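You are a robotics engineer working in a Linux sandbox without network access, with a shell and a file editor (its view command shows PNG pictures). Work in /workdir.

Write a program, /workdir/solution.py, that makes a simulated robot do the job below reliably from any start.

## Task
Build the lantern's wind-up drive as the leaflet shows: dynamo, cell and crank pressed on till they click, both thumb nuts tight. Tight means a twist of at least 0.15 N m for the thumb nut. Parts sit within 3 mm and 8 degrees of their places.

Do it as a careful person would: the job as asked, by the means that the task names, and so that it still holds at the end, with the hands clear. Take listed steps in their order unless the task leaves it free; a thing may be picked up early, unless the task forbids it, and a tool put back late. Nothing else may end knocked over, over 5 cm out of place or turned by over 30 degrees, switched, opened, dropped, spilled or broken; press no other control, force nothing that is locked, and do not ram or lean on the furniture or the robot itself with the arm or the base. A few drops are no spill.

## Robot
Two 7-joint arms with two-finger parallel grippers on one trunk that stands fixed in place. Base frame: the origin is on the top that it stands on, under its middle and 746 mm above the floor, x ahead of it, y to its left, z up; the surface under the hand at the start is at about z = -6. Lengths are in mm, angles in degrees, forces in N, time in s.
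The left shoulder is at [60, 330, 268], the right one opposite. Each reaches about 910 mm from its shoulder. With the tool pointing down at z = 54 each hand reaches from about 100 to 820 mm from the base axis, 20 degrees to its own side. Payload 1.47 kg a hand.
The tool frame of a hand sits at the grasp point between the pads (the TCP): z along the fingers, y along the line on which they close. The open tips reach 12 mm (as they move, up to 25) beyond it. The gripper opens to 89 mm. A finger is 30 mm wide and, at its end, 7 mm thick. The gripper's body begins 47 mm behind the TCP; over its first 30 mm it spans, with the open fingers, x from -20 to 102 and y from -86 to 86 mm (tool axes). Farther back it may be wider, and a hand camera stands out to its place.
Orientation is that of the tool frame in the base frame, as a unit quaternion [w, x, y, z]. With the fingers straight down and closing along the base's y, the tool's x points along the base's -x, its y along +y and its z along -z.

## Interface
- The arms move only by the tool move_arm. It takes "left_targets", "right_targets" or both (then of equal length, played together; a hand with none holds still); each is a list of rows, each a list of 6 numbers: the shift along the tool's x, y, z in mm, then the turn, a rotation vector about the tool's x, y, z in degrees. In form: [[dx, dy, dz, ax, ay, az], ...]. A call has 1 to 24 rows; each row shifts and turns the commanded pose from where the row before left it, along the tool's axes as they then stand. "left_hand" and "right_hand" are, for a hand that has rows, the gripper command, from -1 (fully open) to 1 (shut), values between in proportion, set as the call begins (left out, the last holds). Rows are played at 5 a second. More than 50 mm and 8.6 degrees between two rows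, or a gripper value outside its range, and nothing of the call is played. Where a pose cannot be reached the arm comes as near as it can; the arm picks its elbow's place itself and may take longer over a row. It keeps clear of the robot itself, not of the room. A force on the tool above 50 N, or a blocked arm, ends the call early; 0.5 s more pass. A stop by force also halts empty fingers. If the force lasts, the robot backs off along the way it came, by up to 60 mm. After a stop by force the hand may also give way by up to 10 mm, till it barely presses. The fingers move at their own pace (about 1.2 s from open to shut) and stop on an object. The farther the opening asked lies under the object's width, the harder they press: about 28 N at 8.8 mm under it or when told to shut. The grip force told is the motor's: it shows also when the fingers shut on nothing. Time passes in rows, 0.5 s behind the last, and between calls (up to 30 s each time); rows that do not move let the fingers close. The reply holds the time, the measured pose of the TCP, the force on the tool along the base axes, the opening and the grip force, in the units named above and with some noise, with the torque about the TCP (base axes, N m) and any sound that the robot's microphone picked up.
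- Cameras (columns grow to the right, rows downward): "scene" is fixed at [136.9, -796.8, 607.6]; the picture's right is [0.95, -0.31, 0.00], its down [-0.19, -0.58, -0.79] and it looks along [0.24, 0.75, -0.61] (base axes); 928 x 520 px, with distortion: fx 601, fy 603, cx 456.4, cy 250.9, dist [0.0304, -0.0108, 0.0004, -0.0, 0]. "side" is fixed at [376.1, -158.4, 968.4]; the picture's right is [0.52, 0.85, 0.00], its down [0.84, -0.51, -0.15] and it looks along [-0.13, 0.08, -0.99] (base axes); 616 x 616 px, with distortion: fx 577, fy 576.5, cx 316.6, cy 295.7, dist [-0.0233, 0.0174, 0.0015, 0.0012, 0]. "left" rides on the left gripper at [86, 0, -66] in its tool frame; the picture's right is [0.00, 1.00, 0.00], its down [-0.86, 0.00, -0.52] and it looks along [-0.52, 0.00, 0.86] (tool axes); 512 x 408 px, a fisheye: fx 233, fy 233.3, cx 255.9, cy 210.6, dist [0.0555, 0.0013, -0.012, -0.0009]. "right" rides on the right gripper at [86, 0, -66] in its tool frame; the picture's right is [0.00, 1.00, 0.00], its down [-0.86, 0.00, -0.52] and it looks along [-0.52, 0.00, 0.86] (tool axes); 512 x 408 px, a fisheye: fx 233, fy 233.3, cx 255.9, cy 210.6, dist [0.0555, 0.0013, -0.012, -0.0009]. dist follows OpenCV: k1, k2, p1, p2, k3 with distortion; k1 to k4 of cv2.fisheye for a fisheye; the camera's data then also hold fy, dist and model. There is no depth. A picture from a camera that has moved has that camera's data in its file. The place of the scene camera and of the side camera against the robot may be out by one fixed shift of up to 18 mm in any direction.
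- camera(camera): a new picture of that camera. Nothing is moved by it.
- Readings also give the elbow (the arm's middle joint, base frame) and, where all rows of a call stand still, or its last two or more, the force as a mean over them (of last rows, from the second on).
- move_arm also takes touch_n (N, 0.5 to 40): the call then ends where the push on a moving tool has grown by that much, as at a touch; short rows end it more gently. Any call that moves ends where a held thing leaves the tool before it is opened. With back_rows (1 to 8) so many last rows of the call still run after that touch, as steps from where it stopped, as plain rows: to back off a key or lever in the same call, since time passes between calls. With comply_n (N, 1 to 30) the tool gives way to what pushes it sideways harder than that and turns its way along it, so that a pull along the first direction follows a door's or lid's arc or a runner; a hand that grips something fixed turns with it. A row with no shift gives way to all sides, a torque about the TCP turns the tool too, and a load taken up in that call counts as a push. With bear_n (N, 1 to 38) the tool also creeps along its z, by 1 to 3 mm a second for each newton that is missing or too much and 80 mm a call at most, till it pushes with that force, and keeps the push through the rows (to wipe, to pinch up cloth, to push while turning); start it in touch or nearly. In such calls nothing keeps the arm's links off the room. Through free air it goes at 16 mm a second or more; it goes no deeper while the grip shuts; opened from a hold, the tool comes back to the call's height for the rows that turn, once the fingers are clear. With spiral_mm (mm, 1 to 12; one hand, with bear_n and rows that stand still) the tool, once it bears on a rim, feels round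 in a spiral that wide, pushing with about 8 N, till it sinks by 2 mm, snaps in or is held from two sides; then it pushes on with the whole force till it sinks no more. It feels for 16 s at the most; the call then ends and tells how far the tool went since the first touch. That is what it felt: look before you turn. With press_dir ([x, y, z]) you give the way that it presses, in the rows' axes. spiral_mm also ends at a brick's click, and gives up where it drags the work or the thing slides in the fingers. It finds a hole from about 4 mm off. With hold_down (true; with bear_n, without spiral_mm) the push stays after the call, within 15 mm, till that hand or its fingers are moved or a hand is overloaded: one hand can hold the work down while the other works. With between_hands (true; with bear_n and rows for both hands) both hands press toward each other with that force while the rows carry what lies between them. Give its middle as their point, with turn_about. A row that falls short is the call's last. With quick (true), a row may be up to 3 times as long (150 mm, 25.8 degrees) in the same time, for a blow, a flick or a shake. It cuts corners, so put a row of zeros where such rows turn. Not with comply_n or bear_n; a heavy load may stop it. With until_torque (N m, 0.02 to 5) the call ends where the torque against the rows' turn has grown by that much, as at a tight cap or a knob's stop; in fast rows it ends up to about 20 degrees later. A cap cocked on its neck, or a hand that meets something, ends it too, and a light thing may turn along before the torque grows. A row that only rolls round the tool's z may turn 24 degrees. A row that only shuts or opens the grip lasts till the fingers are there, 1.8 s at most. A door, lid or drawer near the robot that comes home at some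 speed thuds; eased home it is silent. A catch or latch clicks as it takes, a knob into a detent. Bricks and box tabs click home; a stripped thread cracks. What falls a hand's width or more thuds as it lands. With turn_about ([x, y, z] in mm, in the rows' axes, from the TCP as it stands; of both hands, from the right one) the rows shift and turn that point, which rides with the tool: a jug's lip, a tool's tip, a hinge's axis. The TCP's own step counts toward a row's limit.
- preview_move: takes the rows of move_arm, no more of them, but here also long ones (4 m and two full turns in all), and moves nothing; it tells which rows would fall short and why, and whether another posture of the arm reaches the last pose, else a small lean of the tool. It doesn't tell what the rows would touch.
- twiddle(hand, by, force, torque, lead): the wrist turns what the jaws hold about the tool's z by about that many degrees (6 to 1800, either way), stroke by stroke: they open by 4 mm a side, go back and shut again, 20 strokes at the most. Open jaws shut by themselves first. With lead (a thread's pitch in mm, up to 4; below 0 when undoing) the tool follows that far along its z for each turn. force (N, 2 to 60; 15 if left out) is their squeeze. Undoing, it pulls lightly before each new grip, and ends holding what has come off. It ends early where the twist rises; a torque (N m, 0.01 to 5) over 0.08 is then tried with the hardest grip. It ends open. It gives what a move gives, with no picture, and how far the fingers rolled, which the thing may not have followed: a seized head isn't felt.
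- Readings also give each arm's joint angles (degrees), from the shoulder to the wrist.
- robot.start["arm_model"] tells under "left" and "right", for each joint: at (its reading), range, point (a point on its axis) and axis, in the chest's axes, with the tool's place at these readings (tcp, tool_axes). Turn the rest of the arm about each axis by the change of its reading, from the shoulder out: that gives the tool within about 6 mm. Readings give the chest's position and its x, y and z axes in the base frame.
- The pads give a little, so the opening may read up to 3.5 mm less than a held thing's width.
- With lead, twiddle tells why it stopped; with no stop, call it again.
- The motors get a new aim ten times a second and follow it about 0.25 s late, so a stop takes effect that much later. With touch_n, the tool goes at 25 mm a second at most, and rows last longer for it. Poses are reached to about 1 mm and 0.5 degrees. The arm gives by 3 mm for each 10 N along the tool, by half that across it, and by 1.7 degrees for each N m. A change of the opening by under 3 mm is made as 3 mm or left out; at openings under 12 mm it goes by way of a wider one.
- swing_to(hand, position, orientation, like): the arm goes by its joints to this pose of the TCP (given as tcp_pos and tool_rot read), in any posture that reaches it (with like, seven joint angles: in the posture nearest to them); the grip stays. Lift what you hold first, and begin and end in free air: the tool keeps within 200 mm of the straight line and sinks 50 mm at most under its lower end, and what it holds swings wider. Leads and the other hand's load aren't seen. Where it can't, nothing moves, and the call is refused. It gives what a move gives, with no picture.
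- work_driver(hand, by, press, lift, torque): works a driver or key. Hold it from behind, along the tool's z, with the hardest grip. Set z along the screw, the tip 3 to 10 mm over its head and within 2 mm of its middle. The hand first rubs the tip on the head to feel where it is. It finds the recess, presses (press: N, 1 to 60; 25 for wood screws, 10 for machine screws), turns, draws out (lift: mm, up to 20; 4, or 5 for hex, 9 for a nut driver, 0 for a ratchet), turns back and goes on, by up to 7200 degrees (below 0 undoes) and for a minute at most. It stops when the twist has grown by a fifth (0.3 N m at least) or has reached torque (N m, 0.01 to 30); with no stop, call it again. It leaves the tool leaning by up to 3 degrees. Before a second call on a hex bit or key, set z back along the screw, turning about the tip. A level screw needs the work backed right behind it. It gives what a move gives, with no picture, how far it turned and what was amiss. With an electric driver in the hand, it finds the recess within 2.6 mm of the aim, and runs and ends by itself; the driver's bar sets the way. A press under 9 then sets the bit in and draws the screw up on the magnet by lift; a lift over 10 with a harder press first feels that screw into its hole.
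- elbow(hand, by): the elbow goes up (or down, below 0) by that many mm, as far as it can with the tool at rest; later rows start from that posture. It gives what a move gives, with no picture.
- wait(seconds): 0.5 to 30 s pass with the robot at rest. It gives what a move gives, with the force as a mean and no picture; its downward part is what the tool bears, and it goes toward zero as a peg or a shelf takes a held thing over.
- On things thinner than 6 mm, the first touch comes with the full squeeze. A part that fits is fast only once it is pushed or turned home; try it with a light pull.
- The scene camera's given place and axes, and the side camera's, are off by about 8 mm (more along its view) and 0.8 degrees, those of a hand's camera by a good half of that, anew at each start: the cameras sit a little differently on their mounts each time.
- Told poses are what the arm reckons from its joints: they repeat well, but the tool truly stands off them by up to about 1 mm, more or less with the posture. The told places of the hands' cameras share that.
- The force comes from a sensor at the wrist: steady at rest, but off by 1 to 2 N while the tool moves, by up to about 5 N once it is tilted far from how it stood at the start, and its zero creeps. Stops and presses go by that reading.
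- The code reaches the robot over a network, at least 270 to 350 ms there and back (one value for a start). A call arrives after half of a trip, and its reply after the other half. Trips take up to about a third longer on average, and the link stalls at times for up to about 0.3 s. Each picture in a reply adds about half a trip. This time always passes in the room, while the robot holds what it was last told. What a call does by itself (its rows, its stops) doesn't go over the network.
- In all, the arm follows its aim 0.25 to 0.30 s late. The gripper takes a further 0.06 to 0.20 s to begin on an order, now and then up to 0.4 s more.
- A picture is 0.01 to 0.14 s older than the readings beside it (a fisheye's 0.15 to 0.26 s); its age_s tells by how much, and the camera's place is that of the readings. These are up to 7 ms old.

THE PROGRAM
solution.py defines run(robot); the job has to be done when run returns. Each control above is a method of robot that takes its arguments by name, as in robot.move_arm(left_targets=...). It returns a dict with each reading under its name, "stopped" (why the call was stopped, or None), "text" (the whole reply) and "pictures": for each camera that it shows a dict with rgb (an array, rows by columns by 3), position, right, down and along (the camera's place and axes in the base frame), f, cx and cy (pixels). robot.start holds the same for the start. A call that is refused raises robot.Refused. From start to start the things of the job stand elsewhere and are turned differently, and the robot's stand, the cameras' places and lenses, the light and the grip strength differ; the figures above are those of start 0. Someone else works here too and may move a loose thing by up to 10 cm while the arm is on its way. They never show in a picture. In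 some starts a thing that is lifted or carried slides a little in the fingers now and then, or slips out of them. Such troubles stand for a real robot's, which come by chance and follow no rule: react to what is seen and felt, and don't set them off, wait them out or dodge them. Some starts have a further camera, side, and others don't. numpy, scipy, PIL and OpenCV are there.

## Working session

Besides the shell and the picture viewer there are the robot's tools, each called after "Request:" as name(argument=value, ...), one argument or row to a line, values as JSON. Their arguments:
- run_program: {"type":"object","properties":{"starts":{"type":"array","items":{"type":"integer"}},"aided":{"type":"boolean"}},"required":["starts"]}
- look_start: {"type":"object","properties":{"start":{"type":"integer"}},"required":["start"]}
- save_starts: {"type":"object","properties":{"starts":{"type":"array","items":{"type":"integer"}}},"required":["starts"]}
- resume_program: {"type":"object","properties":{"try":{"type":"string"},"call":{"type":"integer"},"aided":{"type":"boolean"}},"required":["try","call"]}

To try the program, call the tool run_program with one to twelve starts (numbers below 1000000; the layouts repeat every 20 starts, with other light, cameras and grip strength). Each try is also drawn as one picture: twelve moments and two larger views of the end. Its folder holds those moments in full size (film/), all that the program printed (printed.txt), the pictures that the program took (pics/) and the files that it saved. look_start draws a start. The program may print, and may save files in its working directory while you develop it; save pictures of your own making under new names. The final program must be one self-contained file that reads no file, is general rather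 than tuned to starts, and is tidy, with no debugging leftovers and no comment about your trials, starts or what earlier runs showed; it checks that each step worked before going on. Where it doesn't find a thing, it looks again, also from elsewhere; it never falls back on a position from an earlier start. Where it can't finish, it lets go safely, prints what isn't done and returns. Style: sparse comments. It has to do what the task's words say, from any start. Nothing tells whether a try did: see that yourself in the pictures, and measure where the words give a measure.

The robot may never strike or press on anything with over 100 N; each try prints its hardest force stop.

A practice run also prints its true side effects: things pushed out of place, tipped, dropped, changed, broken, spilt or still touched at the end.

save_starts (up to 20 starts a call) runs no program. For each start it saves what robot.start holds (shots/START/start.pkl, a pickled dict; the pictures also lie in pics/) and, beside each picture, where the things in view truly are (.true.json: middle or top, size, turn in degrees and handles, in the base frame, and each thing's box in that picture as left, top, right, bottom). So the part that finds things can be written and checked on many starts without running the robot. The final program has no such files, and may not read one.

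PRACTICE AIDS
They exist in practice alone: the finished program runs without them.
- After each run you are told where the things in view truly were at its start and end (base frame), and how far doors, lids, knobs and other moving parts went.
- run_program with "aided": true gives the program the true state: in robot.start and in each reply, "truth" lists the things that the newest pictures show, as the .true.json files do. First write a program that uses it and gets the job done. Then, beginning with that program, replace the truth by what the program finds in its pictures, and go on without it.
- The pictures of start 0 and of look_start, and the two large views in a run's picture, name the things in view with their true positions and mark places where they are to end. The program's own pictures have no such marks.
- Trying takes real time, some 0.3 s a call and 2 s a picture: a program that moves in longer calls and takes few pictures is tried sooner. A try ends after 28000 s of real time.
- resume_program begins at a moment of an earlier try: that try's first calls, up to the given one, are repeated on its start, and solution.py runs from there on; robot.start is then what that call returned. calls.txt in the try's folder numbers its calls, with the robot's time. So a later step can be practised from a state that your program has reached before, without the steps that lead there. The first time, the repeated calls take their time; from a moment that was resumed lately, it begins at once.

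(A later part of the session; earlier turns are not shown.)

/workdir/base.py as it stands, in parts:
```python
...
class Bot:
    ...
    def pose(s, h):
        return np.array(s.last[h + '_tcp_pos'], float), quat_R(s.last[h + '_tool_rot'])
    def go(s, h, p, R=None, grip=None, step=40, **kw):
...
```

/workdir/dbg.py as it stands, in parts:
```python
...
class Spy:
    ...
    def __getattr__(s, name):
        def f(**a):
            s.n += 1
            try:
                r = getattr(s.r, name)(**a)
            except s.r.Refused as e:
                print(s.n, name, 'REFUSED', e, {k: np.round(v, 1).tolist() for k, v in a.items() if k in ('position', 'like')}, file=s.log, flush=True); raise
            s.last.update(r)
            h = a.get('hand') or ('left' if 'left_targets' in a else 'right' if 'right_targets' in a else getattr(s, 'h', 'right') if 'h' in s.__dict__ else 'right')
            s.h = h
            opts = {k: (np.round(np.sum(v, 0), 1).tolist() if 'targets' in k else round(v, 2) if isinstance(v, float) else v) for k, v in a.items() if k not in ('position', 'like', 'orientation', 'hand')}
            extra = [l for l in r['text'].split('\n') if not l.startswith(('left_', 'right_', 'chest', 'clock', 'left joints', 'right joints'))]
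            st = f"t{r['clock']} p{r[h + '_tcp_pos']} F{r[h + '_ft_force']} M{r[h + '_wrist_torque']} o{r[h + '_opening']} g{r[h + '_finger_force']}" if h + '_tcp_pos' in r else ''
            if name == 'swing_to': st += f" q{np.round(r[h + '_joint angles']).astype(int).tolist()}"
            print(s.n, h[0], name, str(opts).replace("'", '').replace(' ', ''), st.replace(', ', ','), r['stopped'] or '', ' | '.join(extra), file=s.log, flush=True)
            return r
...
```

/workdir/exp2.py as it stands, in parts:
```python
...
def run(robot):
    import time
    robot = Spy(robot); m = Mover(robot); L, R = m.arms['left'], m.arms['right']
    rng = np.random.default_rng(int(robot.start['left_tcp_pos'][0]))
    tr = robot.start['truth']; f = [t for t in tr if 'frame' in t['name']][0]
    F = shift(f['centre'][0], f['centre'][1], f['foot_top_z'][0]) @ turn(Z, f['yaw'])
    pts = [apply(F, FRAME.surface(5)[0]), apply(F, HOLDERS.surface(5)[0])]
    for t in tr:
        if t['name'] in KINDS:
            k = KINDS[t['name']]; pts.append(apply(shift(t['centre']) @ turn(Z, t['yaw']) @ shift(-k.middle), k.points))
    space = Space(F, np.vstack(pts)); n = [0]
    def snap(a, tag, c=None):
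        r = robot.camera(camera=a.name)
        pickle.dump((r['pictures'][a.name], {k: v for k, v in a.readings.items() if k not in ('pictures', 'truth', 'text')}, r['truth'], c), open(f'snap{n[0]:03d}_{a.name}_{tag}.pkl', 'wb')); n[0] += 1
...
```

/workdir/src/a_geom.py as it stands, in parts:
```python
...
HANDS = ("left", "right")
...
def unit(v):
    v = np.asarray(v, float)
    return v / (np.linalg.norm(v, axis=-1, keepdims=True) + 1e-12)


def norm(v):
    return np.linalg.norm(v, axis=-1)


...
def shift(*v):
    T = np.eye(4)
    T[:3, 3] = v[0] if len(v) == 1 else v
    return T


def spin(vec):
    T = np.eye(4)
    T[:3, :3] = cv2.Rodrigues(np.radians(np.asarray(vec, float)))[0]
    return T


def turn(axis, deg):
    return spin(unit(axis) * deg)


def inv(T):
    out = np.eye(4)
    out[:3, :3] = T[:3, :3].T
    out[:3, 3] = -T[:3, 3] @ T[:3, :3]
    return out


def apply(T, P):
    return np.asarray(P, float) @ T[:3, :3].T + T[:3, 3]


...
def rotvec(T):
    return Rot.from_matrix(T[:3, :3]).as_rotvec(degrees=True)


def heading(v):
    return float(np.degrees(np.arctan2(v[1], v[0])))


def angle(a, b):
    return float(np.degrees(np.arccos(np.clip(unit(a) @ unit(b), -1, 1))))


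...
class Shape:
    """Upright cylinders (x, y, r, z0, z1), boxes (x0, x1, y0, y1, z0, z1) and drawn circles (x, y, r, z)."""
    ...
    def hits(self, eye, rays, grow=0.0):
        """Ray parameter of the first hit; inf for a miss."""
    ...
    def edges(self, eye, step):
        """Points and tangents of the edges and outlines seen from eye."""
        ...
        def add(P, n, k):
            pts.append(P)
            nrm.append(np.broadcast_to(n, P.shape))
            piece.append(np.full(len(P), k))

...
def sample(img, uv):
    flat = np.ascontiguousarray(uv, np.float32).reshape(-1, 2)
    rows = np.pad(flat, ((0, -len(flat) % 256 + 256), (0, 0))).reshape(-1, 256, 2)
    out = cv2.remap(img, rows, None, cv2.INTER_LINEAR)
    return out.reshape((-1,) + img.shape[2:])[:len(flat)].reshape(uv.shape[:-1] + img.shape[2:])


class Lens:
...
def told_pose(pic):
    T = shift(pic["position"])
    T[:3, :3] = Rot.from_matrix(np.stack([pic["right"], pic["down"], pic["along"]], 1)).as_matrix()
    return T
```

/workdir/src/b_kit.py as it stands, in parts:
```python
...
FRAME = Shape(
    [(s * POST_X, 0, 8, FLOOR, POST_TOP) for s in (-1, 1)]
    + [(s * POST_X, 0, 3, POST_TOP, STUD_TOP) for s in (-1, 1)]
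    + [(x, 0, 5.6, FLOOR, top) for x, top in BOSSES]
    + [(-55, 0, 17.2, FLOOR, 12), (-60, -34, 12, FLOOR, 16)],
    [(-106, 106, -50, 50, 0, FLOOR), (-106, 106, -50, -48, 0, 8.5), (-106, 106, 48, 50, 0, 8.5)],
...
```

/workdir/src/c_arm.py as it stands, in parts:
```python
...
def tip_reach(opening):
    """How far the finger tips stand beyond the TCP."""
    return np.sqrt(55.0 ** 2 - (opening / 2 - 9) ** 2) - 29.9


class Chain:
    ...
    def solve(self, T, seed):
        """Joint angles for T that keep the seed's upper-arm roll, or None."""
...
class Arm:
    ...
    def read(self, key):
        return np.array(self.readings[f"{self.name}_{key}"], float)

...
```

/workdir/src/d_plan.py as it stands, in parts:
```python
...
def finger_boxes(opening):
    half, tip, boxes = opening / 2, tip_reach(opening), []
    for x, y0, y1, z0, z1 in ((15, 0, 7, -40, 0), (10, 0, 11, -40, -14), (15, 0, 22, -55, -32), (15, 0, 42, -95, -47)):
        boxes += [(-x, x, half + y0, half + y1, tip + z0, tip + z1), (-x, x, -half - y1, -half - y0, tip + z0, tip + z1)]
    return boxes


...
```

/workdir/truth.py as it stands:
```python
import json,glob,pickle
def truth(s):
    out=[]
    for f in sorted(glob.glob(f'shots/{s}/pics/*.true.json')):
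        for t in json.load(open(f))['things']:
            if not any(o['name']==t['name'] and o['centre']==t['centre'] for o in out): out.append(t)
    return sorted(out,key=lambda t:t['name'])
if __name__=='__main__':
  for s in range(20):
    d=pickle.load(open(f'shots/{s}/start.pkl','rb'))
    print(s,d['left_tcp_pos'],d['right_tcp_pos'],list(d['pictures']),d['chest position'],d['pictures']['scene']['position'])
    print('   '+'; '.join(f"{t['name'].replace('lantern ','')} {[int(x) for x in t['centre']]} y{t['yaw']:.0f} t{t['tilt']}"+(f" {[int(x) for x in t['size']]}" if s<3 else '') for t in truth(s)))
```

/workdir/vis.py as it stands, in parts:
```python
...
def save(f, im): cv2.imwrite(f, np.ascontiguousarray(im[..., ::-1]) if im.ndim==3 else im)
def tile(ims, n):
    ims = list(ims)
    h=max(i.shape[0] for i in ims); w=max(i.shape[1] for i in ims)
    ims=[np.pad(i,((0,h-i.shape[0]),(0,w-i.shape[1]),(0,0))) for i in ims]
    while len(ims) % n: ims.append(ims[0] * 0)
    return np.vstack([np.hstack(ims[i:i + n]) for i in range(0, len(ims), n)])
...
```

View /tmp/a.png

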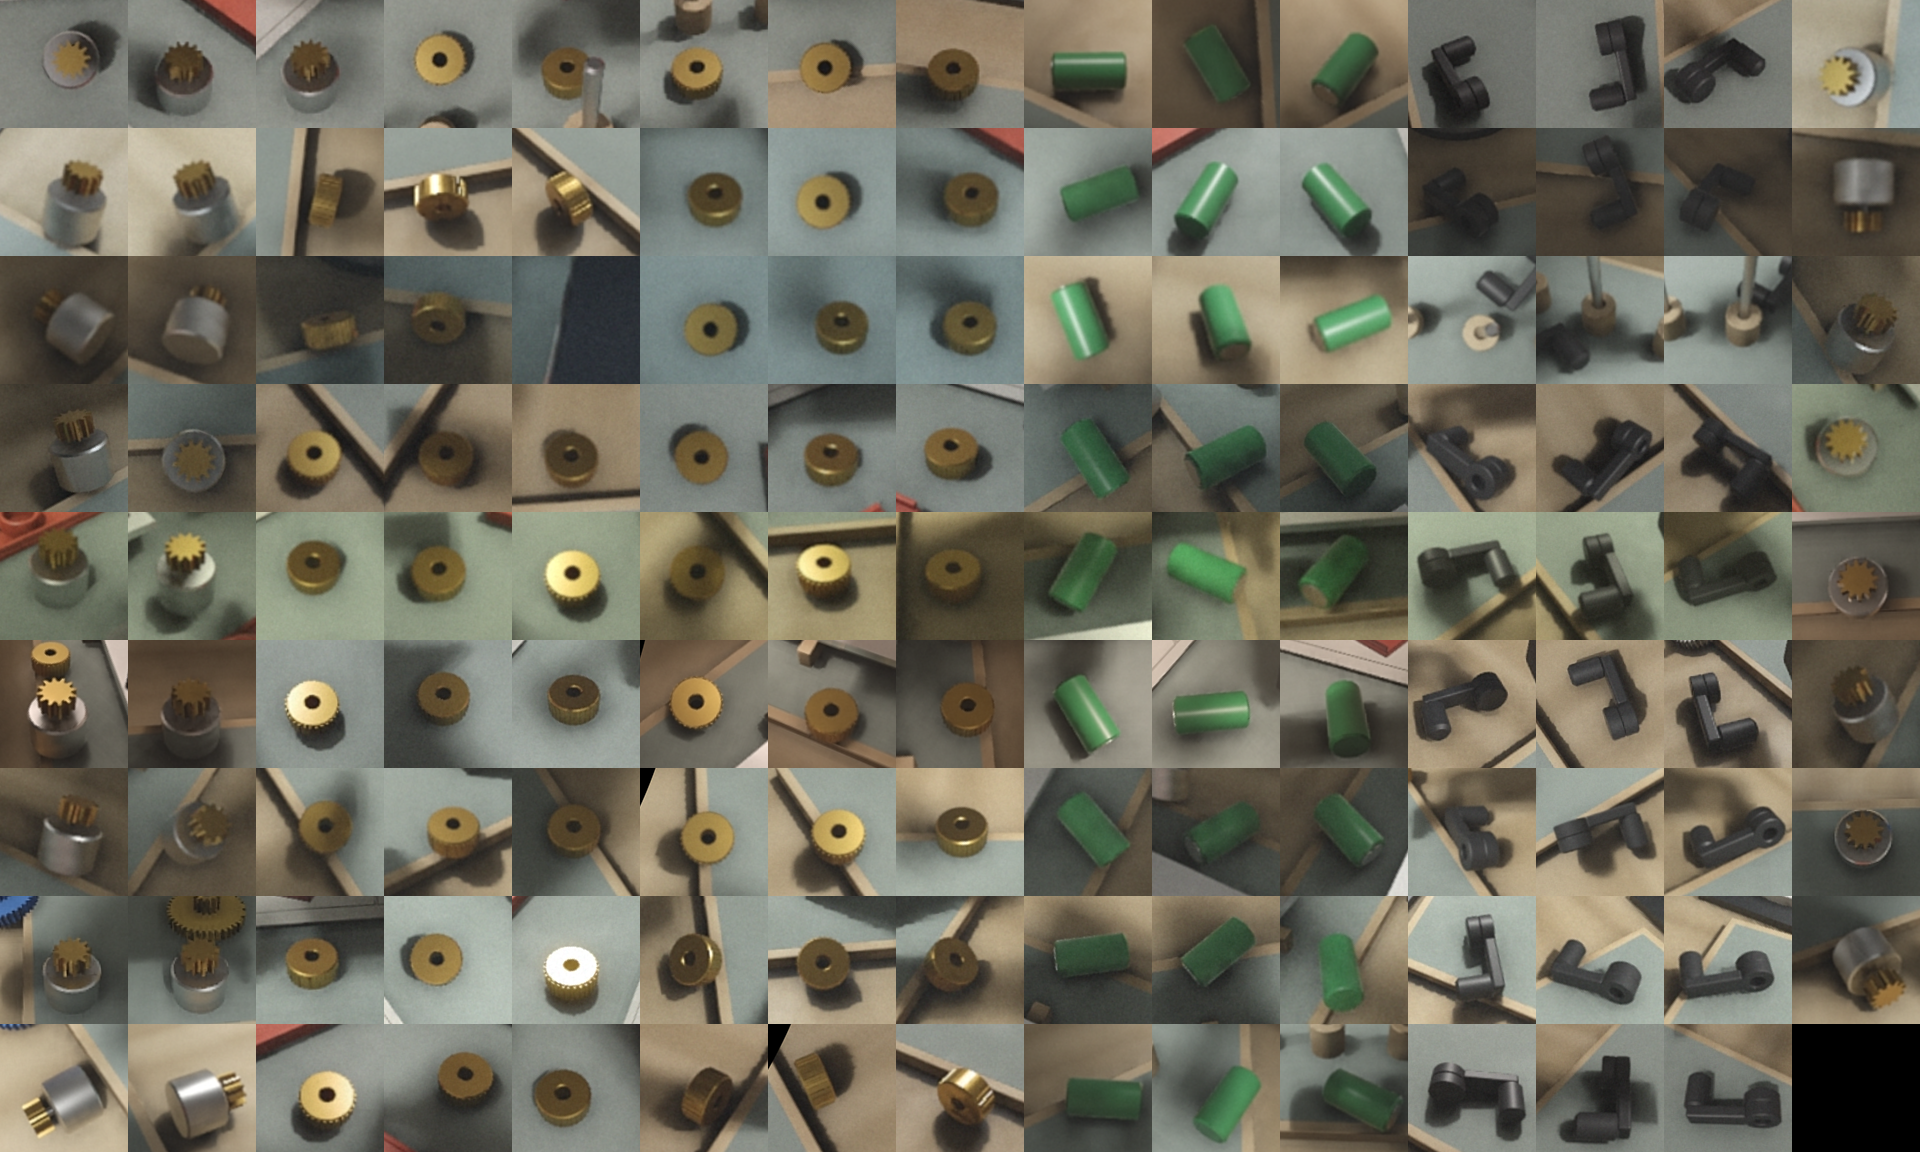

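```bash
cd /workdir && cat > src/e_see.py <<'E'


# ---------------------------------------------------------------- seeing

def ramp(v, low, high):
    return np.clip((v - low) / (high - low), 0, 1)


class Camera:
    """A hand camera: its lens, how it truly sits on its mount, and the board's colour as it sees it."""

    def __init__(self, pic):
        self.lens, self.fix = Lens(pic), np.eye(4)
        self.board_tint = np.array([-0.1, -0.05])


class View:
    def __init__(self, pic, camera, tool, opening, solids=()):
        self.camera, self.lens, self.told, self.tool = camera, camera.lens, told_pose(pic), tool
        self.img = cv2.GaussianBlur(pic["rgb"].astype(np.float32), (0, 0), 0.6)
        self.solids = [(seen_hand(round(opening)), tool)] + list(solids)

    @property
    def pose(self):
        return self.told @ self.camera.fix

    @property
    def eye(self):
        return self.pose[:3, 3]

    def project(self, P):
        return self.lens.project(apply(inv(self.pose), P))

    def scale(self, point):
        return self.lens.f[0] / norm(point - self.eye)

    def sees(self, P, solids=()):
        uv, eye = self.project(P), self.eye
        size = np.array(self.lens.size[::-1])
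        ok = (np.abs(uv - size / 2) < size / 2 - 5).all(-1) & (norm(uv - self.lens.c) < 0.48 * size[0])
        for shape, T in self.solids + list(solids):
            ok[ok] = shape.hits(apply(inv(T), eye), (P[ok] - eye) @ T[:3, :3], 1.0) > 1
        return ok

    def outline(self, shape, T, step, solids=()):
        """Visible edge points of a shape, with their pixels and normals."""
        P, along = shape.edges(apply(inv(T), self.eye), step)
        ok = self.sees(apply(T, P), solids)
        P, along = P[ok], along[ok]
        uv = self.project(apply(T, P))
        return P, uv, unit(self.project(apply(T, P + 0.1 * along)) - uv)[:, ::-1] * [1, -1]

    def snap(self, uv, normals, reach, rough=0.0):
        """Offset along each normal to the likeliest edge within reach, and how clear that edge is."""
        pad = np.ceil(reach + 1.5 + 2 * rough)
        s = np.arange(-pad, pad + 0.1, 0.5)
        line = uv[:, None] + s[:, None] * normals[:, None]
        side = normals[:, None, ::-1] * [1, -1]
        taps = [sample(self.img, line + k * side) for k in np.linspace(-1, 1, 5) * (1 + 1.3 * rough)]
        profile, sideways = np.mean(taps, 0), (taps[-1] - taps[0]) / (2 + 2.6 * rough)
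        if rough:
            profile = ndimage.gaussian_filter1d(profile, 2 * rough, axis=1)
        slope, s = norm(profile[:, 2:] - profile[:, :-2]) * (1 + rough / 2), s[2:-2]
        a, b, c = slope[:, :-2], slope[:, 1:-1], slope[:, 2:]
        faint = 2.0 + 0.03 * profile[:, 2:-2].mean(-1) + 1.5 * norm(sideways[:, 2:-2])
        clear = b * b / (b * b + faint * faint) * ((b >= a) & (b > c) & (np.abs(s) <= reach + 0.25))
        pick = np.arange(len(uv)), (clear * np.exp(-(s / reach) ** 2)).argmax(1)
        return s[pick[1]] + 0.25 * (a - c)[pick] / np.minimum((a - 2 * b + c)[pick], -1e-3), clear[pick]

    def colours(self, uv):
        """Red/green and blue/green log ratios against the board's, and brightness."""
        rgb = sample(self.img, uv) + 2
        tint = np.log(rgb[..., ::2] / rgb[..., 1:2]) - self.camera.board_tint
        return tint[..., 0], tint[..., 1], rgb.mean(-1)


@functools.lru_cache(maxsize=None)
def seen_hand(opening):
    return Shape(boxes=[(-24, 33, -56, 56, -90, -44)] + finger_boxes(opening))


def fit_edges(views, shape, poses, spread, reaches, solids=(), rough=0.0, step=1.5):
    """Find the small vector x, about `spread` in size, for which the shape at poses(x) lies on the views' edges."""
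    x, prior = np.zeros(len(spread)), np.diag(1 / np.square(spread))
    to_camera = [inv(view.pose) for view in views]
    for reach in reaches:
        found, weights = [], []
        for view, T in zip(views, poses(x)):
            P, uv, normals = view.outline(shape, T, step, solids)
            offset, clear = view.snap(uv, normals, reach, rough * view.scale(T[:3, 3]))
            found.append((P, uv + np.clip(offset, -reach, reach)[:, None] * normals, normals))
            weights.append(clear)

        def misses(x):
            return np.concatenate([((view.lens.project(apply(C @ T, P)) - uv) * normals).sum(1)
                                   for view, C, T, (P, uv, normals) in zip(views, to_camera, poses(x), found)])

        miss, dx = misses(x), 0 * x
        J = np.stack([(misses(x + 0.01 * e) - miss) / 0.01 for e in np.eye(len(x))], 1)
        for soft in (0.8, 0.5, 0.35, 0.3, 0.3):
            JW = J.T * np.concatenate(weights) / (1 + ((miss + J @ dx) / (soft * reach)) ** 2) ** 1.5
            dx = -np.linalg.solve(JW @ J + prior * reach, JW @ miss + prior @ x * reach)
        x = x + dx
    return x


def edge_score(view, shape, T, solids=(), rough=0.0):
    """How many edge points show in the view, and their share that lies on an edge."""
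    _, uv, normals = view.outline(shape, T, 1.5, solids)
    scale = view.scale(T[:3, 3])
    offset, clear = view.snap(uv, normals, 2.0 + rough, rough * scale)
    return len(uv), (clear * np.exp(-(offset / (0.5 + scale * (0.4 + 0.4 * rough))) ** 2)).sum() / max(len(uv), 1)


def slid(T, x):
    return shift(x[0], x[1], x[2]) @ T @ turn(Z, x[3])


def spot_frame(view):
    """Rough poses of what looks like the frame's red base."""
    cell = 3.0
    xs, ys = np.arange(100, 700, cell), np.arange(-500, 500, cell)
    P = np.stack(np.meshgrid(xs, ys, [8.0]), -1).reshape(-1, 3)
    red, blue, _ = view.colours(view.project(P))
    mask = ((red > 0.5) & (blue > -0.45 * red) & view.sees(P)).reshape(len(ys), len(xs)).astype(np.uint8)
    mask = cv2.morphologyEx(cv2.morphologyEx(mask, cv2.MORPH_CLOSE, np.ones((3, 3))), cv2.MORPH_OPEN, np.ones((13, 13)))
    for contour in cv2.findContours(mask, cv2.RETR_EXTERNAL, cv2.CHAIN_APPROX_SIMPLE)[0]:
        (i, j), (a, b), yaw = cv2.minAreaRect(contour)
        if 185 < max(a, b) * cell < 240 and 85 < min(a, b) * cell < 120 and cv2.contourArea(contour) > 0.7 * a * b:
            yield shift(xs[0] + i * cell, ys[0] + j * cell, 2) @ turn(Z, (yaw + 90 * (b > a)) % 180 - 180)


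def fit_frame(view, guess, solids=(), reaches=(4, 2.5, 1.5, 1.5), lift=0.3):
    x = fit_edges([view], FRAME, lambda x: [slid(guess, x)], [10, 10, lift, 5], reaches, solids, step=2.5)
    return slid(guess, x)


def calibrate(views, frame):
    """Settle the mount of the views' camera and the frame's pose together."""
    camera = views[0].camera

    def mount(x):
        return shift(x[4:7]) @ spin(x[7:10])

    def poses(x):
        return [view.pose @ inv(view.pose @ mount(x)) @ slid(frame, x) for view in views]

    for reaches in ((16, 14, 12, 10, 8, 8, 6, 6, 4, 4), (3, 2, 2, 1.5, 1.5)):
        x = fit_edges(views, FRAME, poses, [10, 10, 10, 3] + [5] * 3 + [0.5] * 3, reaches, step=3.0)
        camera.fix, frame = camera.fix @ mount(x), slid(frame, x)
    return frame
E
cat > dev.py <<'E'
import pickle,glob,time,sys,os
for _f in sorted(glob.glob('/workdir/src/[a-z]_*.py')):
    exec(compile(open(_f).read(),_f,'exec'))
from vis import save,tile,look_at
RUNS=['005_start0','005_start2','005_start14','006_start4','006_start9','006_start13','006_start17','006_start18','006_start19']
def tool_of(r,h):
    T=shift(r[h+'_tcp_pos']); T[:3,:3]=Rot.from_quat(np.roll(r[h+'_tool_rot'],-1)).as_matrix(); return T
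def load(run):
    cams={};out=[]
    for f in sorted(glob.glob(f'/workdir/runs/{run}/snap*.pkl')):
        d=pickle.load(open(f,'rb')); p,r=d[:2]; w=os.path.basename(f)[:-4].split('_'); h='left' if 'left' in w else 'right'
        cams.setdefault(h,Camera(p))
        v=View(p,cams[h],tool_of(r,h),r[h+'_opening']); v.hand=h; v.tag=w[-1]; v.n=int(w[0][4:]); v.pic=p; v.r=r
        v.truth,v.c=d[2:] if len(d)>2 else (None,None)
        out.append(v)
    return out
def overlay(v,shape,T,px=300,solids=(),zoom=1.25,step=1.5):
    P,_=shape.edges(apply(inv(T),v.eye),step); al=v.project(apply(T,P))
    _,uv,_=v.outline(shape,T,step,solids)
    c=(al.min(0)+al.max(0))/2; k=px/(np.ptp(al,axis=0).max()*zoom)
    A=np.array([[-k,0,px/2+k*c[0]],[0,-k,px/2+k*c[1]]]);im=cv2.warpAffine((255*(np.clip(v.img,0,255)/255)**0.75).astype(np.uint8),A,(px,px),flags=cv2.INTER_CUBIC)
    for q in uv@A[:,:2].T+A[:,2]:
        q=np.round(q).astype(int)
        if px>=300: cv2.circle(im,tuple(q),1,(0,255,255),-1)
        elif 0<=q.min() and q.max()<px: im[q[1],q[0]]=(0,255,255)
    return im
np.set_printoptions(precision=2,suppress=True,linewidth=170)
E
cat > /tmp/s.py <<'E'
from dev import *
from truth import truth
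for s in range(20):
    d=pickle.load(open(f'shots/{s}/start.pkl','rb')); t=[t for t in truth(s) if 'frame' in t['name']][0]
    o=[]
    for h in HANDS:
        p=d['pictures'][h]; v=View(p,Camera(p),tool_of(d,h),88.8)
        for F in spot_frame(v):
            F=fit_frame(v,F,reaches=(8,6,4,3,2,1.5),lift=10)
            o.append((h[0],np.round(F[:3,3]-[*t['centre'][:2],t['foot_top_z'][0]]).tolist(),round(heading(F[:,0])-t['yaw']),round(edge_score(v,FRAME,F)[1],2).item()))
    print(s,t['centre'][:2],o)
for r in RUNS:
    vs=load(r); t=[t for t in vs[1].truth if 'frame' in t['name']][0]
    for h in HANDS:
        sv=[v for v in vs if v.hand==h and v.tag=='survey']; fv=[v for v in vs if v.hand==h and v.tag=='frame']
        t0=time.time()
        F=fit_frame(sv[1],next(spot_frame(sv[1])),reaches=(8,6,4,3,2,1.5),lift=10)
        F=calibrate(sv+fv,F); c=sv[0].camera.fix
        print(r,h[0],F[:3,3]-[*t['centre'][:2],t['foot_top_z'][0]],round(heading(F[:,0])-t['yaw'],2),c[:3,3],rotvec(c),np.array([edge_score(v,FRAME,F)[1] for v in sv+fv]),round(time.time()-t0,1))
E
python3 - < /tmp/s.py
```

```text
0 [391.0, -150.0] [('l', [2.0, -0.0, -10.0], 0, 0.4), ('r', [1.0, 5.0, -9.0], 1, 0.5)]
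1 [316.0, -46.0] [('l', [-6.0, -2.0, -12.0], 0, 0.38)]
2 [323.0, 19.0] [('l', [-7.0, -7.0, 3.0], 0, 0.46)]
3 [363.0, -87.0] [('l', [-0.0, -3.0, -0.0], 0, 0.47), ('r', [-1.0, -1.0, -1.0], -1, 0.5)]
4 [376.0, -24.0] [('l', [-6.0, -4.0, -1.0], 0, 0.44), ('r', [-6.0, 2.0, -1.0], 0, 0.4)]
5 [362.0, -119.0] [('l', [-3.0, -4.0, -0.0], 0, 0.46)]
6 [408.0, -47.0] [('l', [-6.0, -7.0, 4.0], -1, 0.52), ('r', [3.0, -2.0, -0.0], -1, 0.46)]
7 [367.0, -118.0] [('l', [4.0, 3.0, -7.0], 0, 0.4), ('r', [-1.0, 1.0, -1.0], -1, 0.51)]
8 [398.0, 16.0] [('l', [-6.0, -7.0, -4.0], 0, 0.51)]
9 [367.0, -60.0] [('l', [4.0, -5.0, -14.0], 0, 0.38), ('r', [1.0, 0.0, 6.0], 1, 0.4)]
10 [386.0, 96.0] [('l', [-1.0, -5.0, -4.0], 0, 0.5), ('r', [-2.0, -2.0, 1.0], -1, 0.42)]
11 [360.0, 6.0] [('l', [-1.0, -1.0, -7.0], 1, 0.35), ('r', [0.0, -2.0, -6.0], 0, 0.46)]
12 [366.0, -60.0] [('l', [-10.0, 1.0, 5.0], 0, 0.39), ('r', [-2.0, -4.0, -2.0], 0, 0.43)]
13 [354.0, 111.0] [('l', [-8.0, -2.0, 1.0], 0, 0.45)]
14 [291.0, -4.0] []
15 [342.0, -24.0] []
16 [380.0, 26.0] [('l', [-1.0, -3.0, -2.0], 1, 0.5)]
17 [342.0, 8.0] [('l', [2.0, -1.0, -9.0], -1, 0.48)]
18 [326.0, -73.0] [('l', [-4.0, -5.0, -10.0], 0, 0.48), ('r', [2.0, 3.0, -3.0], 0, 0.46)]
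19 [396.0, -95.0] [('l', [-5.0, -9.0, -5.0], 0, 0.49), ('r', [-10.0, -3.0, 1.0], 0, 0.45)]
005_start0 l [ 0.2  -1.05  1.91] 0.3 [ 0.05  1.82 -6.15] [-0.12 -0.42 -0.09] [0.41 0.43 0.48 0.55 0.55 0.46] 1.4
005_start0 r [0.18 0.07 0.56] 0.37 [-3.39  4.64 -8.34] [ 0.13 -0.26  0.09] [0.5  0.46 0.54 0.57 0.55 0.5 ] 1.4
005_start2 l [-0.46  0.31  1.08] 0.26 [2.88 3.17 0.79] [-0.18  0.73 -0.04] [0.41 0.4  0.49 0.45 0.49 0.47] 1.3
005_start2 r [-0.08  0.73  0.44] 0.23 [-4.81  2.83 -2.06] [-0.11  0.21 -0.11] [0.48 0.48 0.52 0.6  0.55 0.49] 1.4
005_start14 l [ 0.08 -0.3   0.96] 0.2 [ 3.65 -0.38 -4.46] [-0.48 -0.01  0.32] [0.38 0.4  0.49 0.42 0.45 0.44] 1.3
005_start14 r [ 0.01 -0.24  0.68] 0.13 [ 4.19  2.2  -1.96] [-0.72  0.15 -0.4 ] [0.44 0.43 0.49 0.53 0.5  0.46] 1.3
006_start4 l [-0.27  0.32  0.58] 0.04 [1.98 4.96 2.42] [ 0.12  0.45 -0.35] [0.44 0.47 0.51 0.57 0.57 0.48] 1.3
006_start4 r [-0.04 -0.2   2.05] -0.13 [-1.64  5.5  -2.26] [-0.39 -0.14 -0.1 ] [0.41 0.4  0.47 0.4  0.44 0.5 ] 1.3
006_start9 l [ 0.76 -0.38  1.44] 0.58 [  2.15   2.6  -14.7 ] [ 0.17  0.6  -0.55] [0.39 0.4  0.49 0.44 0.44 0.41] 1.3
006_start9 r [ 0.84  0.65 -0.33] 0.35 [-3.96 -1.85  0.97] [0.15 0.1  0.29] [0.4  0.4  0.47 0.49 0.45 0.47] 1.3
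006_start13 l [ 0.19 -0.45  1.03] 0.12 [-1.67  4.1  -2.91] [-0.67  0.74  0.19] [0.48 0.46 0.55 0.58 0.6  0.48] 1.3
006_start13 r [0.25 0.17 0.72] 0.24 [-4.18  0.36 -3.43] [-0.25  0.19 -0.37] [0.51 0.5  0.53 0.64 0.57 0.5 ] 1.3
006_start17 l [-0.79  0.46  1.51] -0.42 [ 0.53  1.38 -9.24] [ 0.05  0.08 -0.15] [0.4  0.42 0.5  0.46 0.47 0.44] 1.3
006_start17 r [-0.5   0.22  1.  ] -0.47 [ 2.18 -0.14 -4.12] [ 0.05  0.19 -0.42] [0.44 0.42 0.5  0.54 0.5  0.45] 1.3
006_start18 l [-0.19  0.42  1.36] 0.36 [ 2.68  3.9  -9.5 ] [-0.59  0.25 -0.04] [0.49 0.5  0.52 0.58 0.61 0.5 ] 1.3
006_start18 r [-0.4   0.74  1.19] 0.41 [-5.1   0.99 -5.11] [ 0.07  0.46 -0.26] [0.47 0.46 0.52 0.6  0.56 0.5 ] 1.3
006_start19 l [-0.66 -0.08  0.57] -0.14 [ 7.12  4.61 -2.67] [ 0.05  0.37 -0.25] [0.43 0.44 0.5  0.53 0.53 0.49] 1.3
006_start19 r [-0.23  0.53  1.26] -0.12 [1.33 4.34 4.28] [-0.6   0.28  0.33] [0.46 0.44 0.52 0.55 0.56 0.5 ] 1.3
```

```bash
cd /workdir && ls runs/003_start0/*.pkl runs/004_start0/*.pkl | xargs -n1 basename | tr '\n' ' '; cat >> dev.py <<'E'
def loadcal(run):
    vs=load(run); cf=f'/tmp/cal_{run}.pkl'
    if not os.path.exists(cf):
        o={}
        for h in HANDS:
            sv=[v for v in vs if v.hand==h and v.tag=='survey']; fv=[v for v in vs if v.hand==h and v.tag=='frame']
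            F=calibrate(sv+fv,fit_frame(sv[1],next(spot_frame(sv[1])),reaches=(8,6,4,3,2,1.5),lift=10)); o[h]=(F,sv[0].camera.fix)
        pickle.dump(o,open(cf,'wb'))
    o=pickle.load(open(cf,'rb'))
    for v in vs: v.F,v.camera.fix=o[v.hand]
    return vs
E
cat > /tmp/s.py <<'E'
from dev import *
fix=[v for v in loadcal('005_start0') if v.hand=='right'][0].camera.fix
vs=[v for v in load('003_start0') if v.tag!='frame']+load('004_start0')
print([(v.tag,v.r['right_opening']) for v in vs])
ims=[];seen=set()
for v in vs:
    w=round(v.r['right_opening'])
    if w in seen: continue
    seen.add(w)
    v.camera.fix=fix; sh,T=v.solids[0]; v.solids=[]
    print(w,(inv(v.tool)@v.told)[:3,3],rotvec(inv(v.tool)@v.told),angle(v.tool[:3,2],v.told[:3,2]))
    ims.append(overlay(v,Shape(boxes=finger_boxes(w)[:6]),T,600))
save('/tmp/a.png',tile(ims[:9],3))
E
python3 - < /tmp/s.py
```

```text
snap000_right_frame.pkl snap001_right_frame.pkl snap002_right_frame.pkl snap003_right_frame.pkl snap004_right_frame.pkl snap005_right_frame.pkl snap006_right_frame.pkl snap007_right_frame.pkl snap008_right_frame.pkl snap009_right_frame.pkl snap010_right_frame.pkl snap011_right_frame.pkl snap012_right_frame.pkl snap013_right_frame.pkl snap014_right_crank.pkl snap015_right_crank.pkl snap016_right_crank.pkl snap017_right_crank.pkl snap018_right_crank.pkl snap019_right_dynamo.pkl snap020_right_dynamo.pkl snap021_left_gripper.pkl snap022_left_gripper.pkl snap023_right_half.pkl snap024_left_gripper.pkl snap025_right_shut.pkl snap026_left_gripper.pkl snap027_left_blue.pkl snap028_left_blue.pkl snap029_left_cell.pkl snap030_left_cell.pkl snap031_left_cell.pkl snap032_left_cell.pkl snap033_left_axle.pkl snap034_left_plate.pkl snap000_right_dynamo.pkl snap001_right_dynamo.pkl snap002_right_dynamo.pkl snap003_right_dynamo.pkl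 snap004_right_dynamo.pkl snap005_right_axle.pkl snap006_right_axle.pkl snap007_right_axle.pkl snap008_right_axle.pkl snap009_right_axle.pkl snap010_right_axle.pkl snap011_right_axle.pkl snap012_right_axle.pkl snap013_right_axle.pkl snap014_right_axle.pkl snap015_right_axle.pkl snap016_right_axle.pkl snap017_right_blue.pkl snap018_right_blue.pkl snap019_right_blue.pkl snap020_right_blue.pkl snap021_right_plate.pkl snap022_right_plate.pkl snap023_right_plate.pkl snap024_right_plate.pkl snap025_right_nut.pkl snap026_right_nut.pkl snap027_right_nut.pkl snap028_right_nut.pkl snap029_right_nut.pkl snap030_right_white.pkl snap031_right_white.pkl snap032_right_white.pkl [('crank', 88.8), ('crank', 88.8), ('crank', 88.8), ('crank', 88.8), ('crank', 88.8), ('dynamo', 88.8), ('dynamo', 88.8), ('gripper', 88.8), ('gripper', 21.6), ('half', 21.6), ('gripper', 0.0), ('shut', 0.0), ('gripper', 0.0), ('blue', 88.8), ('blue', 88.8), ('cell', 88.8), ('cell', 88.8), ('cell', 88.8), ('cell', 88.8), ('axle', 88.8), ('plate', 88.8), ('dynamo', 88.8), ('dynamo', 44.0), ('dynamo', 27.5), ('dynamo', 27.5), ('dynamo', 35.6), ('axle', 21.6), ('axle', 5.9), ('axle', 5.9), ('axle', 14.0), ('axle', 21.9), ('axle', 5.9), ('axle', 5.9), ('axle', 14.0), ('axle', 21.9), ('axle', 5.7), ('axle', 5.7), ('axle', 14.0), ('blue', 64.8), ('blue', 49.1), ('blue', 49.1), ('blue', 57.2), ('plate', 46.4), ('plate', 30.0), ('plate', 30.0), ('plate', 38.3), ('nut', 38.3), ('nut', 23.2), ('nut', 23.2), ('nut', 0.0), ('nut', 32.1), ('white', 69.9), ('white', 69.9), ('white', 69.9)]
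89 [ 86.7    0.61 -65.49] [-24.46 -24.49  87.52] 31.233114849157765
22 [ 87.85  -1.88 -65.71] [-24.51 -24.39  87.57] 31.20024594030684
0 [ 87.85  -1.88 -65.71] [-24.52 -24.39  87.57] 31.205974756804025
44 [ 86.67   0.67 -65.37] [-24.46 -24.45  87.48] 31.20885841633862
28 [ 86.27   0.47 -64.97] [-24.45 -24.43  87.48] 31.19610214280378
36 [ 86.73   0.51 -65.45] [-24.47 -24.37  87.52] 31.161528564026796
6 [ 86.47   0.81 -65.33] [-24.44 -24.53  87.55] 31.24532751160082
14 [ 86.52   0.88 -65.39] [-24.3  -24.44  87.59] 31.10085392436072
65 [ 86.36   0.36 -65.46] [-24.5  -24.48  87.4 ] 31.259790629378553
49 [ 86.46   0.63 -65.15] [-24.5  -24.52  87.52] 31.28042434750318
57 [ 86.62   0.61 -65.61] [-24.37 -24.41  87.55] 31.12857226878171
46 [ 86.44   0.2  -65.51] [-24.39 -24.42  87.56] 31.14535294731733
30 [ 86.23   0.5  -65.42] [-24.36 -24.45  87.5 ] 31.1430430322575
38 [ 86.32   0.62 -65.7 ] [-24.3  -24.36  87.53] 31.05626480555359
23 [ 86.8    0.57 -65.4 ] [-24.48 -24.4   87.57] 31.184904708254123
32 [ 86.64   0.57 -65.58] [-24.26 -24.33  87.5 ] 31.010540622235304
70 [ 86.4    0.55 -65.59] [-24.31 -24.34  87.44] 31.05028306600865
```

View /tmp/a.png

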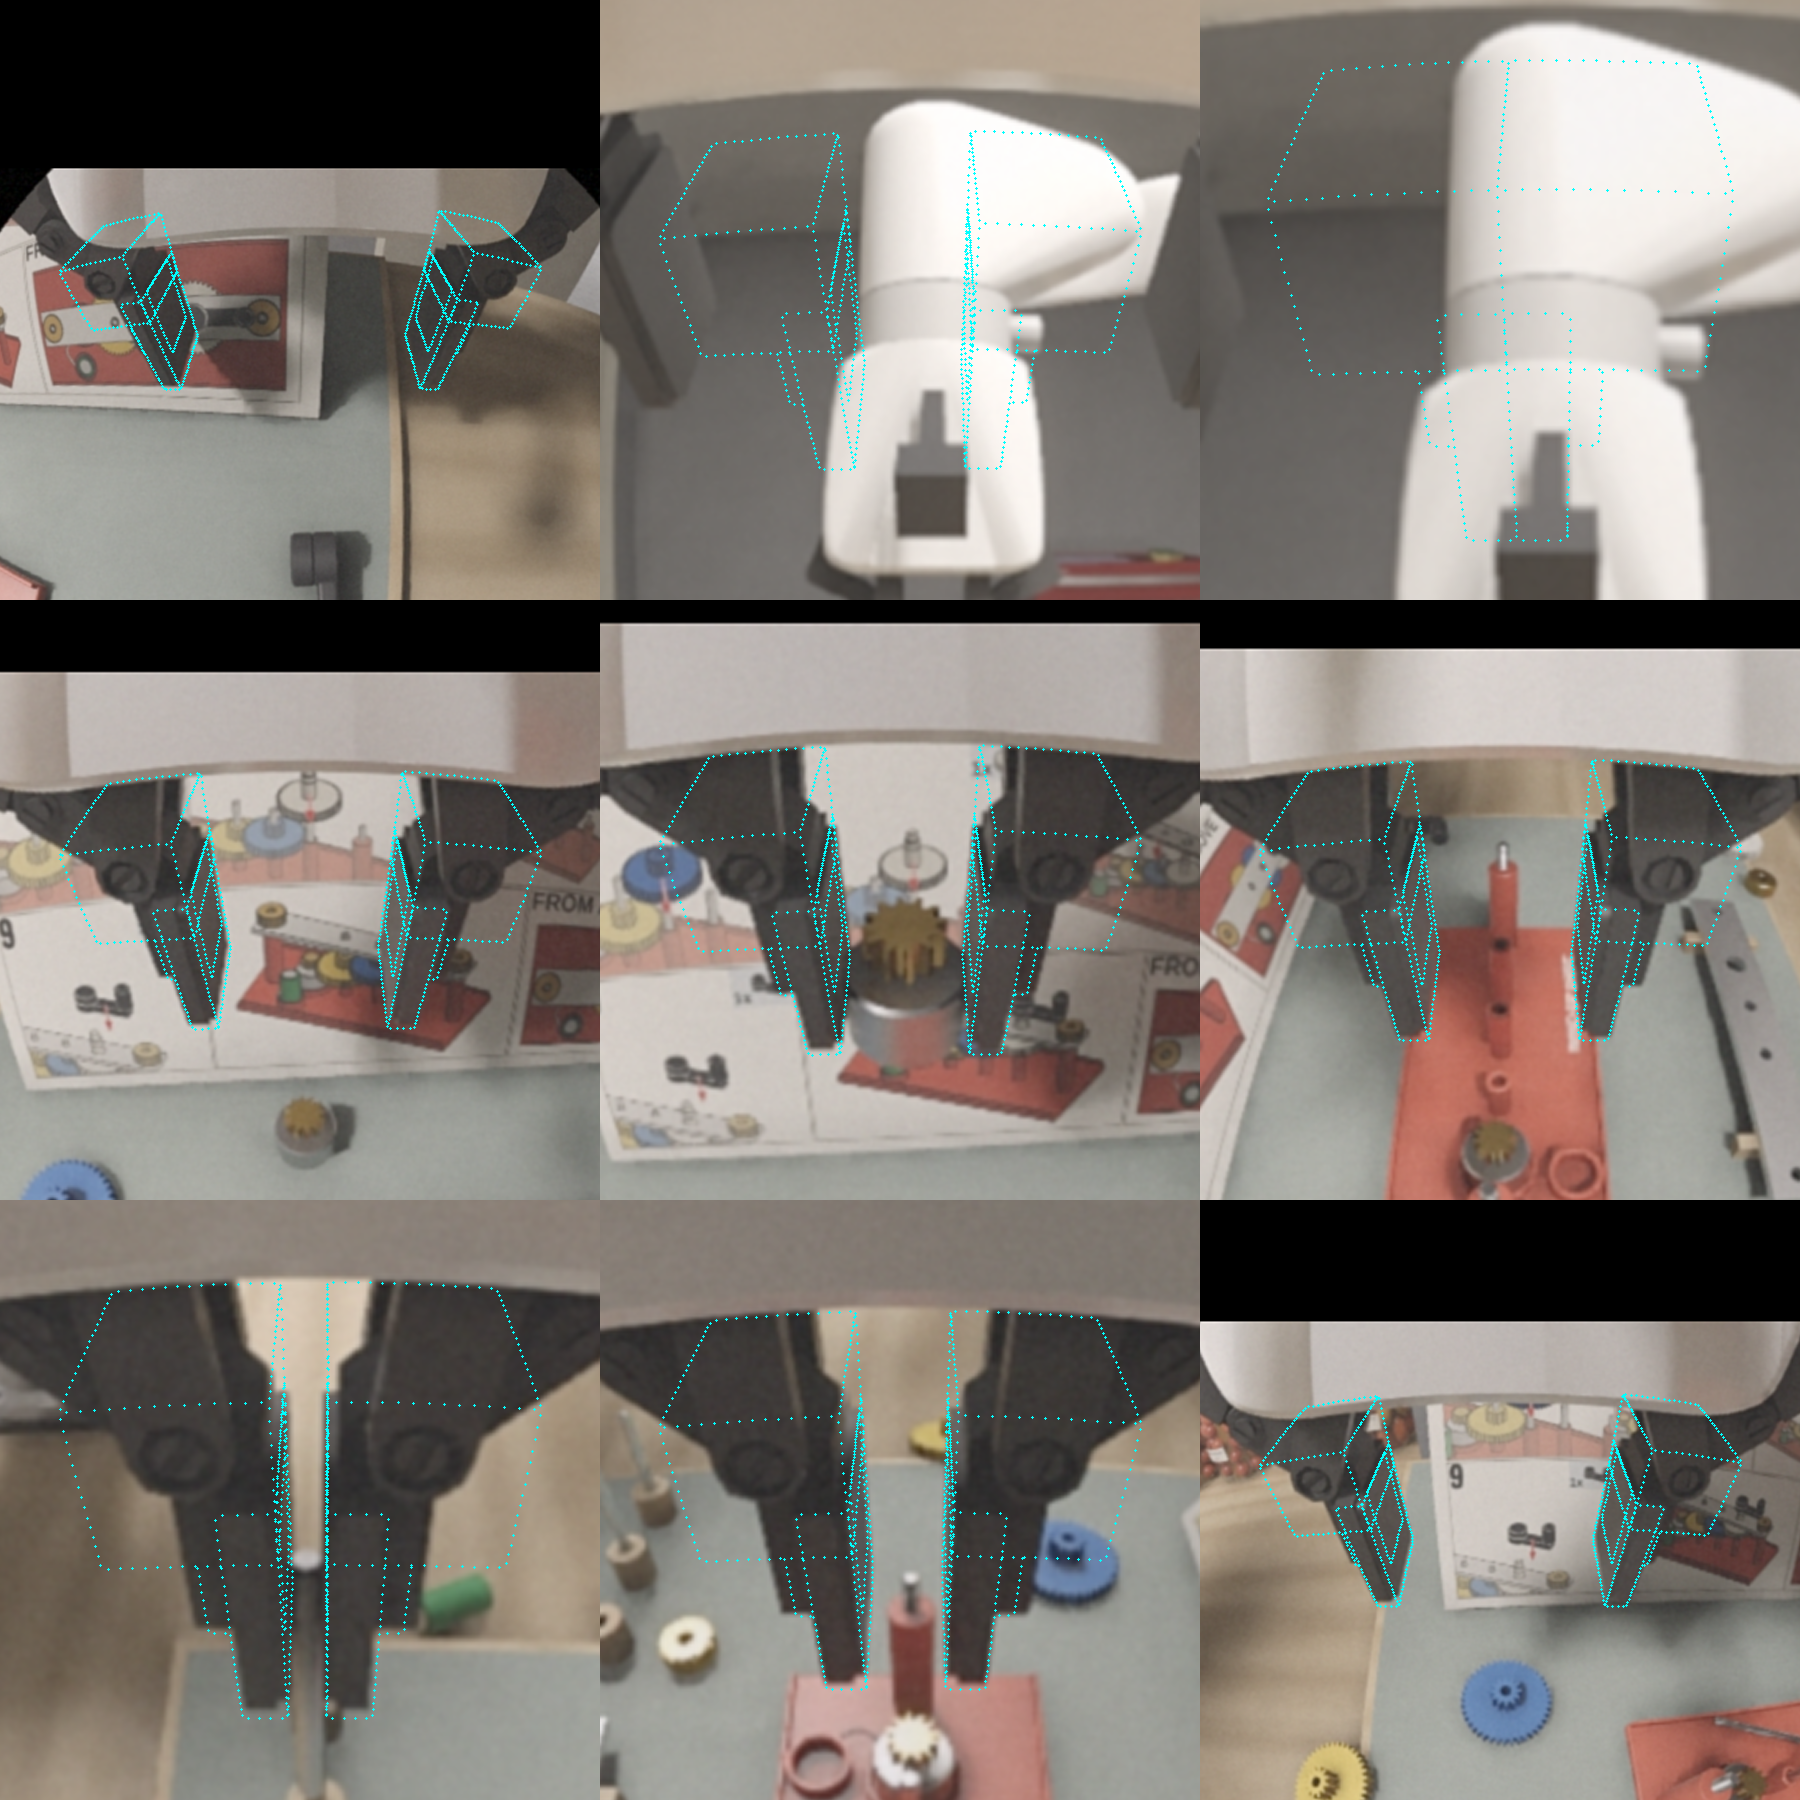

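```bash
cd /workdir && cat > /tmp/s.py <<'E'
from dev import *
w=88.8;t=tip_reach(w)
sh=Shape(boxes=[(-15.5,15.5,w/2,w/2+6.5,t-38,t),(-15.5,15.5,-w/2-6.5,-w/2,t-38,t)])
out=[];ims=[]
for r in RUNS:
    vs=loadcal(r); tt=[t for t in vs[1].truth if 'frame' in t['name']][0]
    for h in HANDS:
        fv=[v for v in vs if v.hand==h][:12]
        M=[inv(v.told)@v.tool for v in fv]; Mm=shift(np.mean([m[:3,3] for m in M],0))@spin(np.mean([rotvec(m) for m in M],0))
        for v in fv: v.tool=v.told@Mm; v.solids=[(Shape(boxes=[(-24,24,-90,90,-90,t-30)]),v.tool)]
        x=fit_edges(fv,sh,lambda x:[v.tool@shift(x) for v in fv],[5,5,5],(8,6,4,3,2,2),step=1)
        dz=fv[0].F[2,3]-tt['foot_top_z'][0]
        print(r,h[0],x,round(dz,2),inv(Mm)[:3,3]); out.append([*x,dz])
        ims.append(overlay(fv[-1],sh,fv[-1].tool@shift(x),800)[250:550])
out=np.array(out);print(out.mean(0),out.std(0));print(np.corrcoef(out.T))
save('/tmp/a.png',tile(ims[:4],2))
E
python3 - < /tmp/s.py
```

```text
005_start0 l [ 2.12 -0.41 -3.86] 1.91 [ 87.8   -1.59 -65.74]
005_start0 r [ 1.55 -0.02 -2.76] 0.56 [ 86.41   0.41 -65.44]
005_start2 l [ 1.8   0.26 -3.5 ] 1.08 [ 87.82  -1.48 -65.69]
005_start2 r [ 1.63  0.04 -2.69] 0.44 [ 86.4    0.61 -65.39]
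005_start14 l [ 0.22  0.46 -3.54] 0.96 [ 87.72  -1.55 -65.65]
005_start14 r [ 1.84 -0.03 -3.44] 0.68 [ 86.43   0.49 -65.42]
006_start4 l [ 1.81 -0.37 -2.85] 0.58 [ 87.71  -1.52 -65.55]
006_start4 r [ 1.19 -0.53 -4.55] 2.05 [ 86.48   0.37 -65.46]
006_start9 l [ 1.1   0.17 -4.02] 1.44 [ 86.7   -1.46 -64.24]
006_start9 r [ 1.08  0.16 -2.26] -0.33 [ 86.47   0.49 -65.44]
006_start13 l [ 1.86  0.17 -2.96] 1.03 [ 87.65  -1.56 -65.66]
006_start13 r [ 1.79  0.04 -3.15] 0.72 [ 86.44   0.72 -65.6 ]
006_start17 l [ 1.61  0.34 -4.  ] 1.51 [ 87.84  -1.7  -65.69]
006_start17 r [ 1.82 -0.23 -3.24] 1.0 [ 86.52   0.4  -65.44]
006_start18 l [ 1.82 -0.02 -3.06] 1.36 [ 87.84  -1.55 -65.66]
006_start18 r [ 2.2   0.31 -2.92] 1.19 [ 86.4    0.46 -65.5 ]
006_start19 l [ 1.67  0.37 -2.73] 0.57 [ 87.82  -1.54 -65.78]
006_start19 r [ 1.9  -0.24 -3.37] 1.26 [ 86.39   0.69 -65.36]
[ 1.61  0.03 -3.27  1.  ] [0.45 0.28 0.56 0.55]
[[ 1.   -0.3   0.18  0.14]
 [-0.3   1.    0.28 -0.34]
 [ 0.18  0.28  1.   -0.86]
 [ 0.14 -0.34 -0.86  1.  ]]
```

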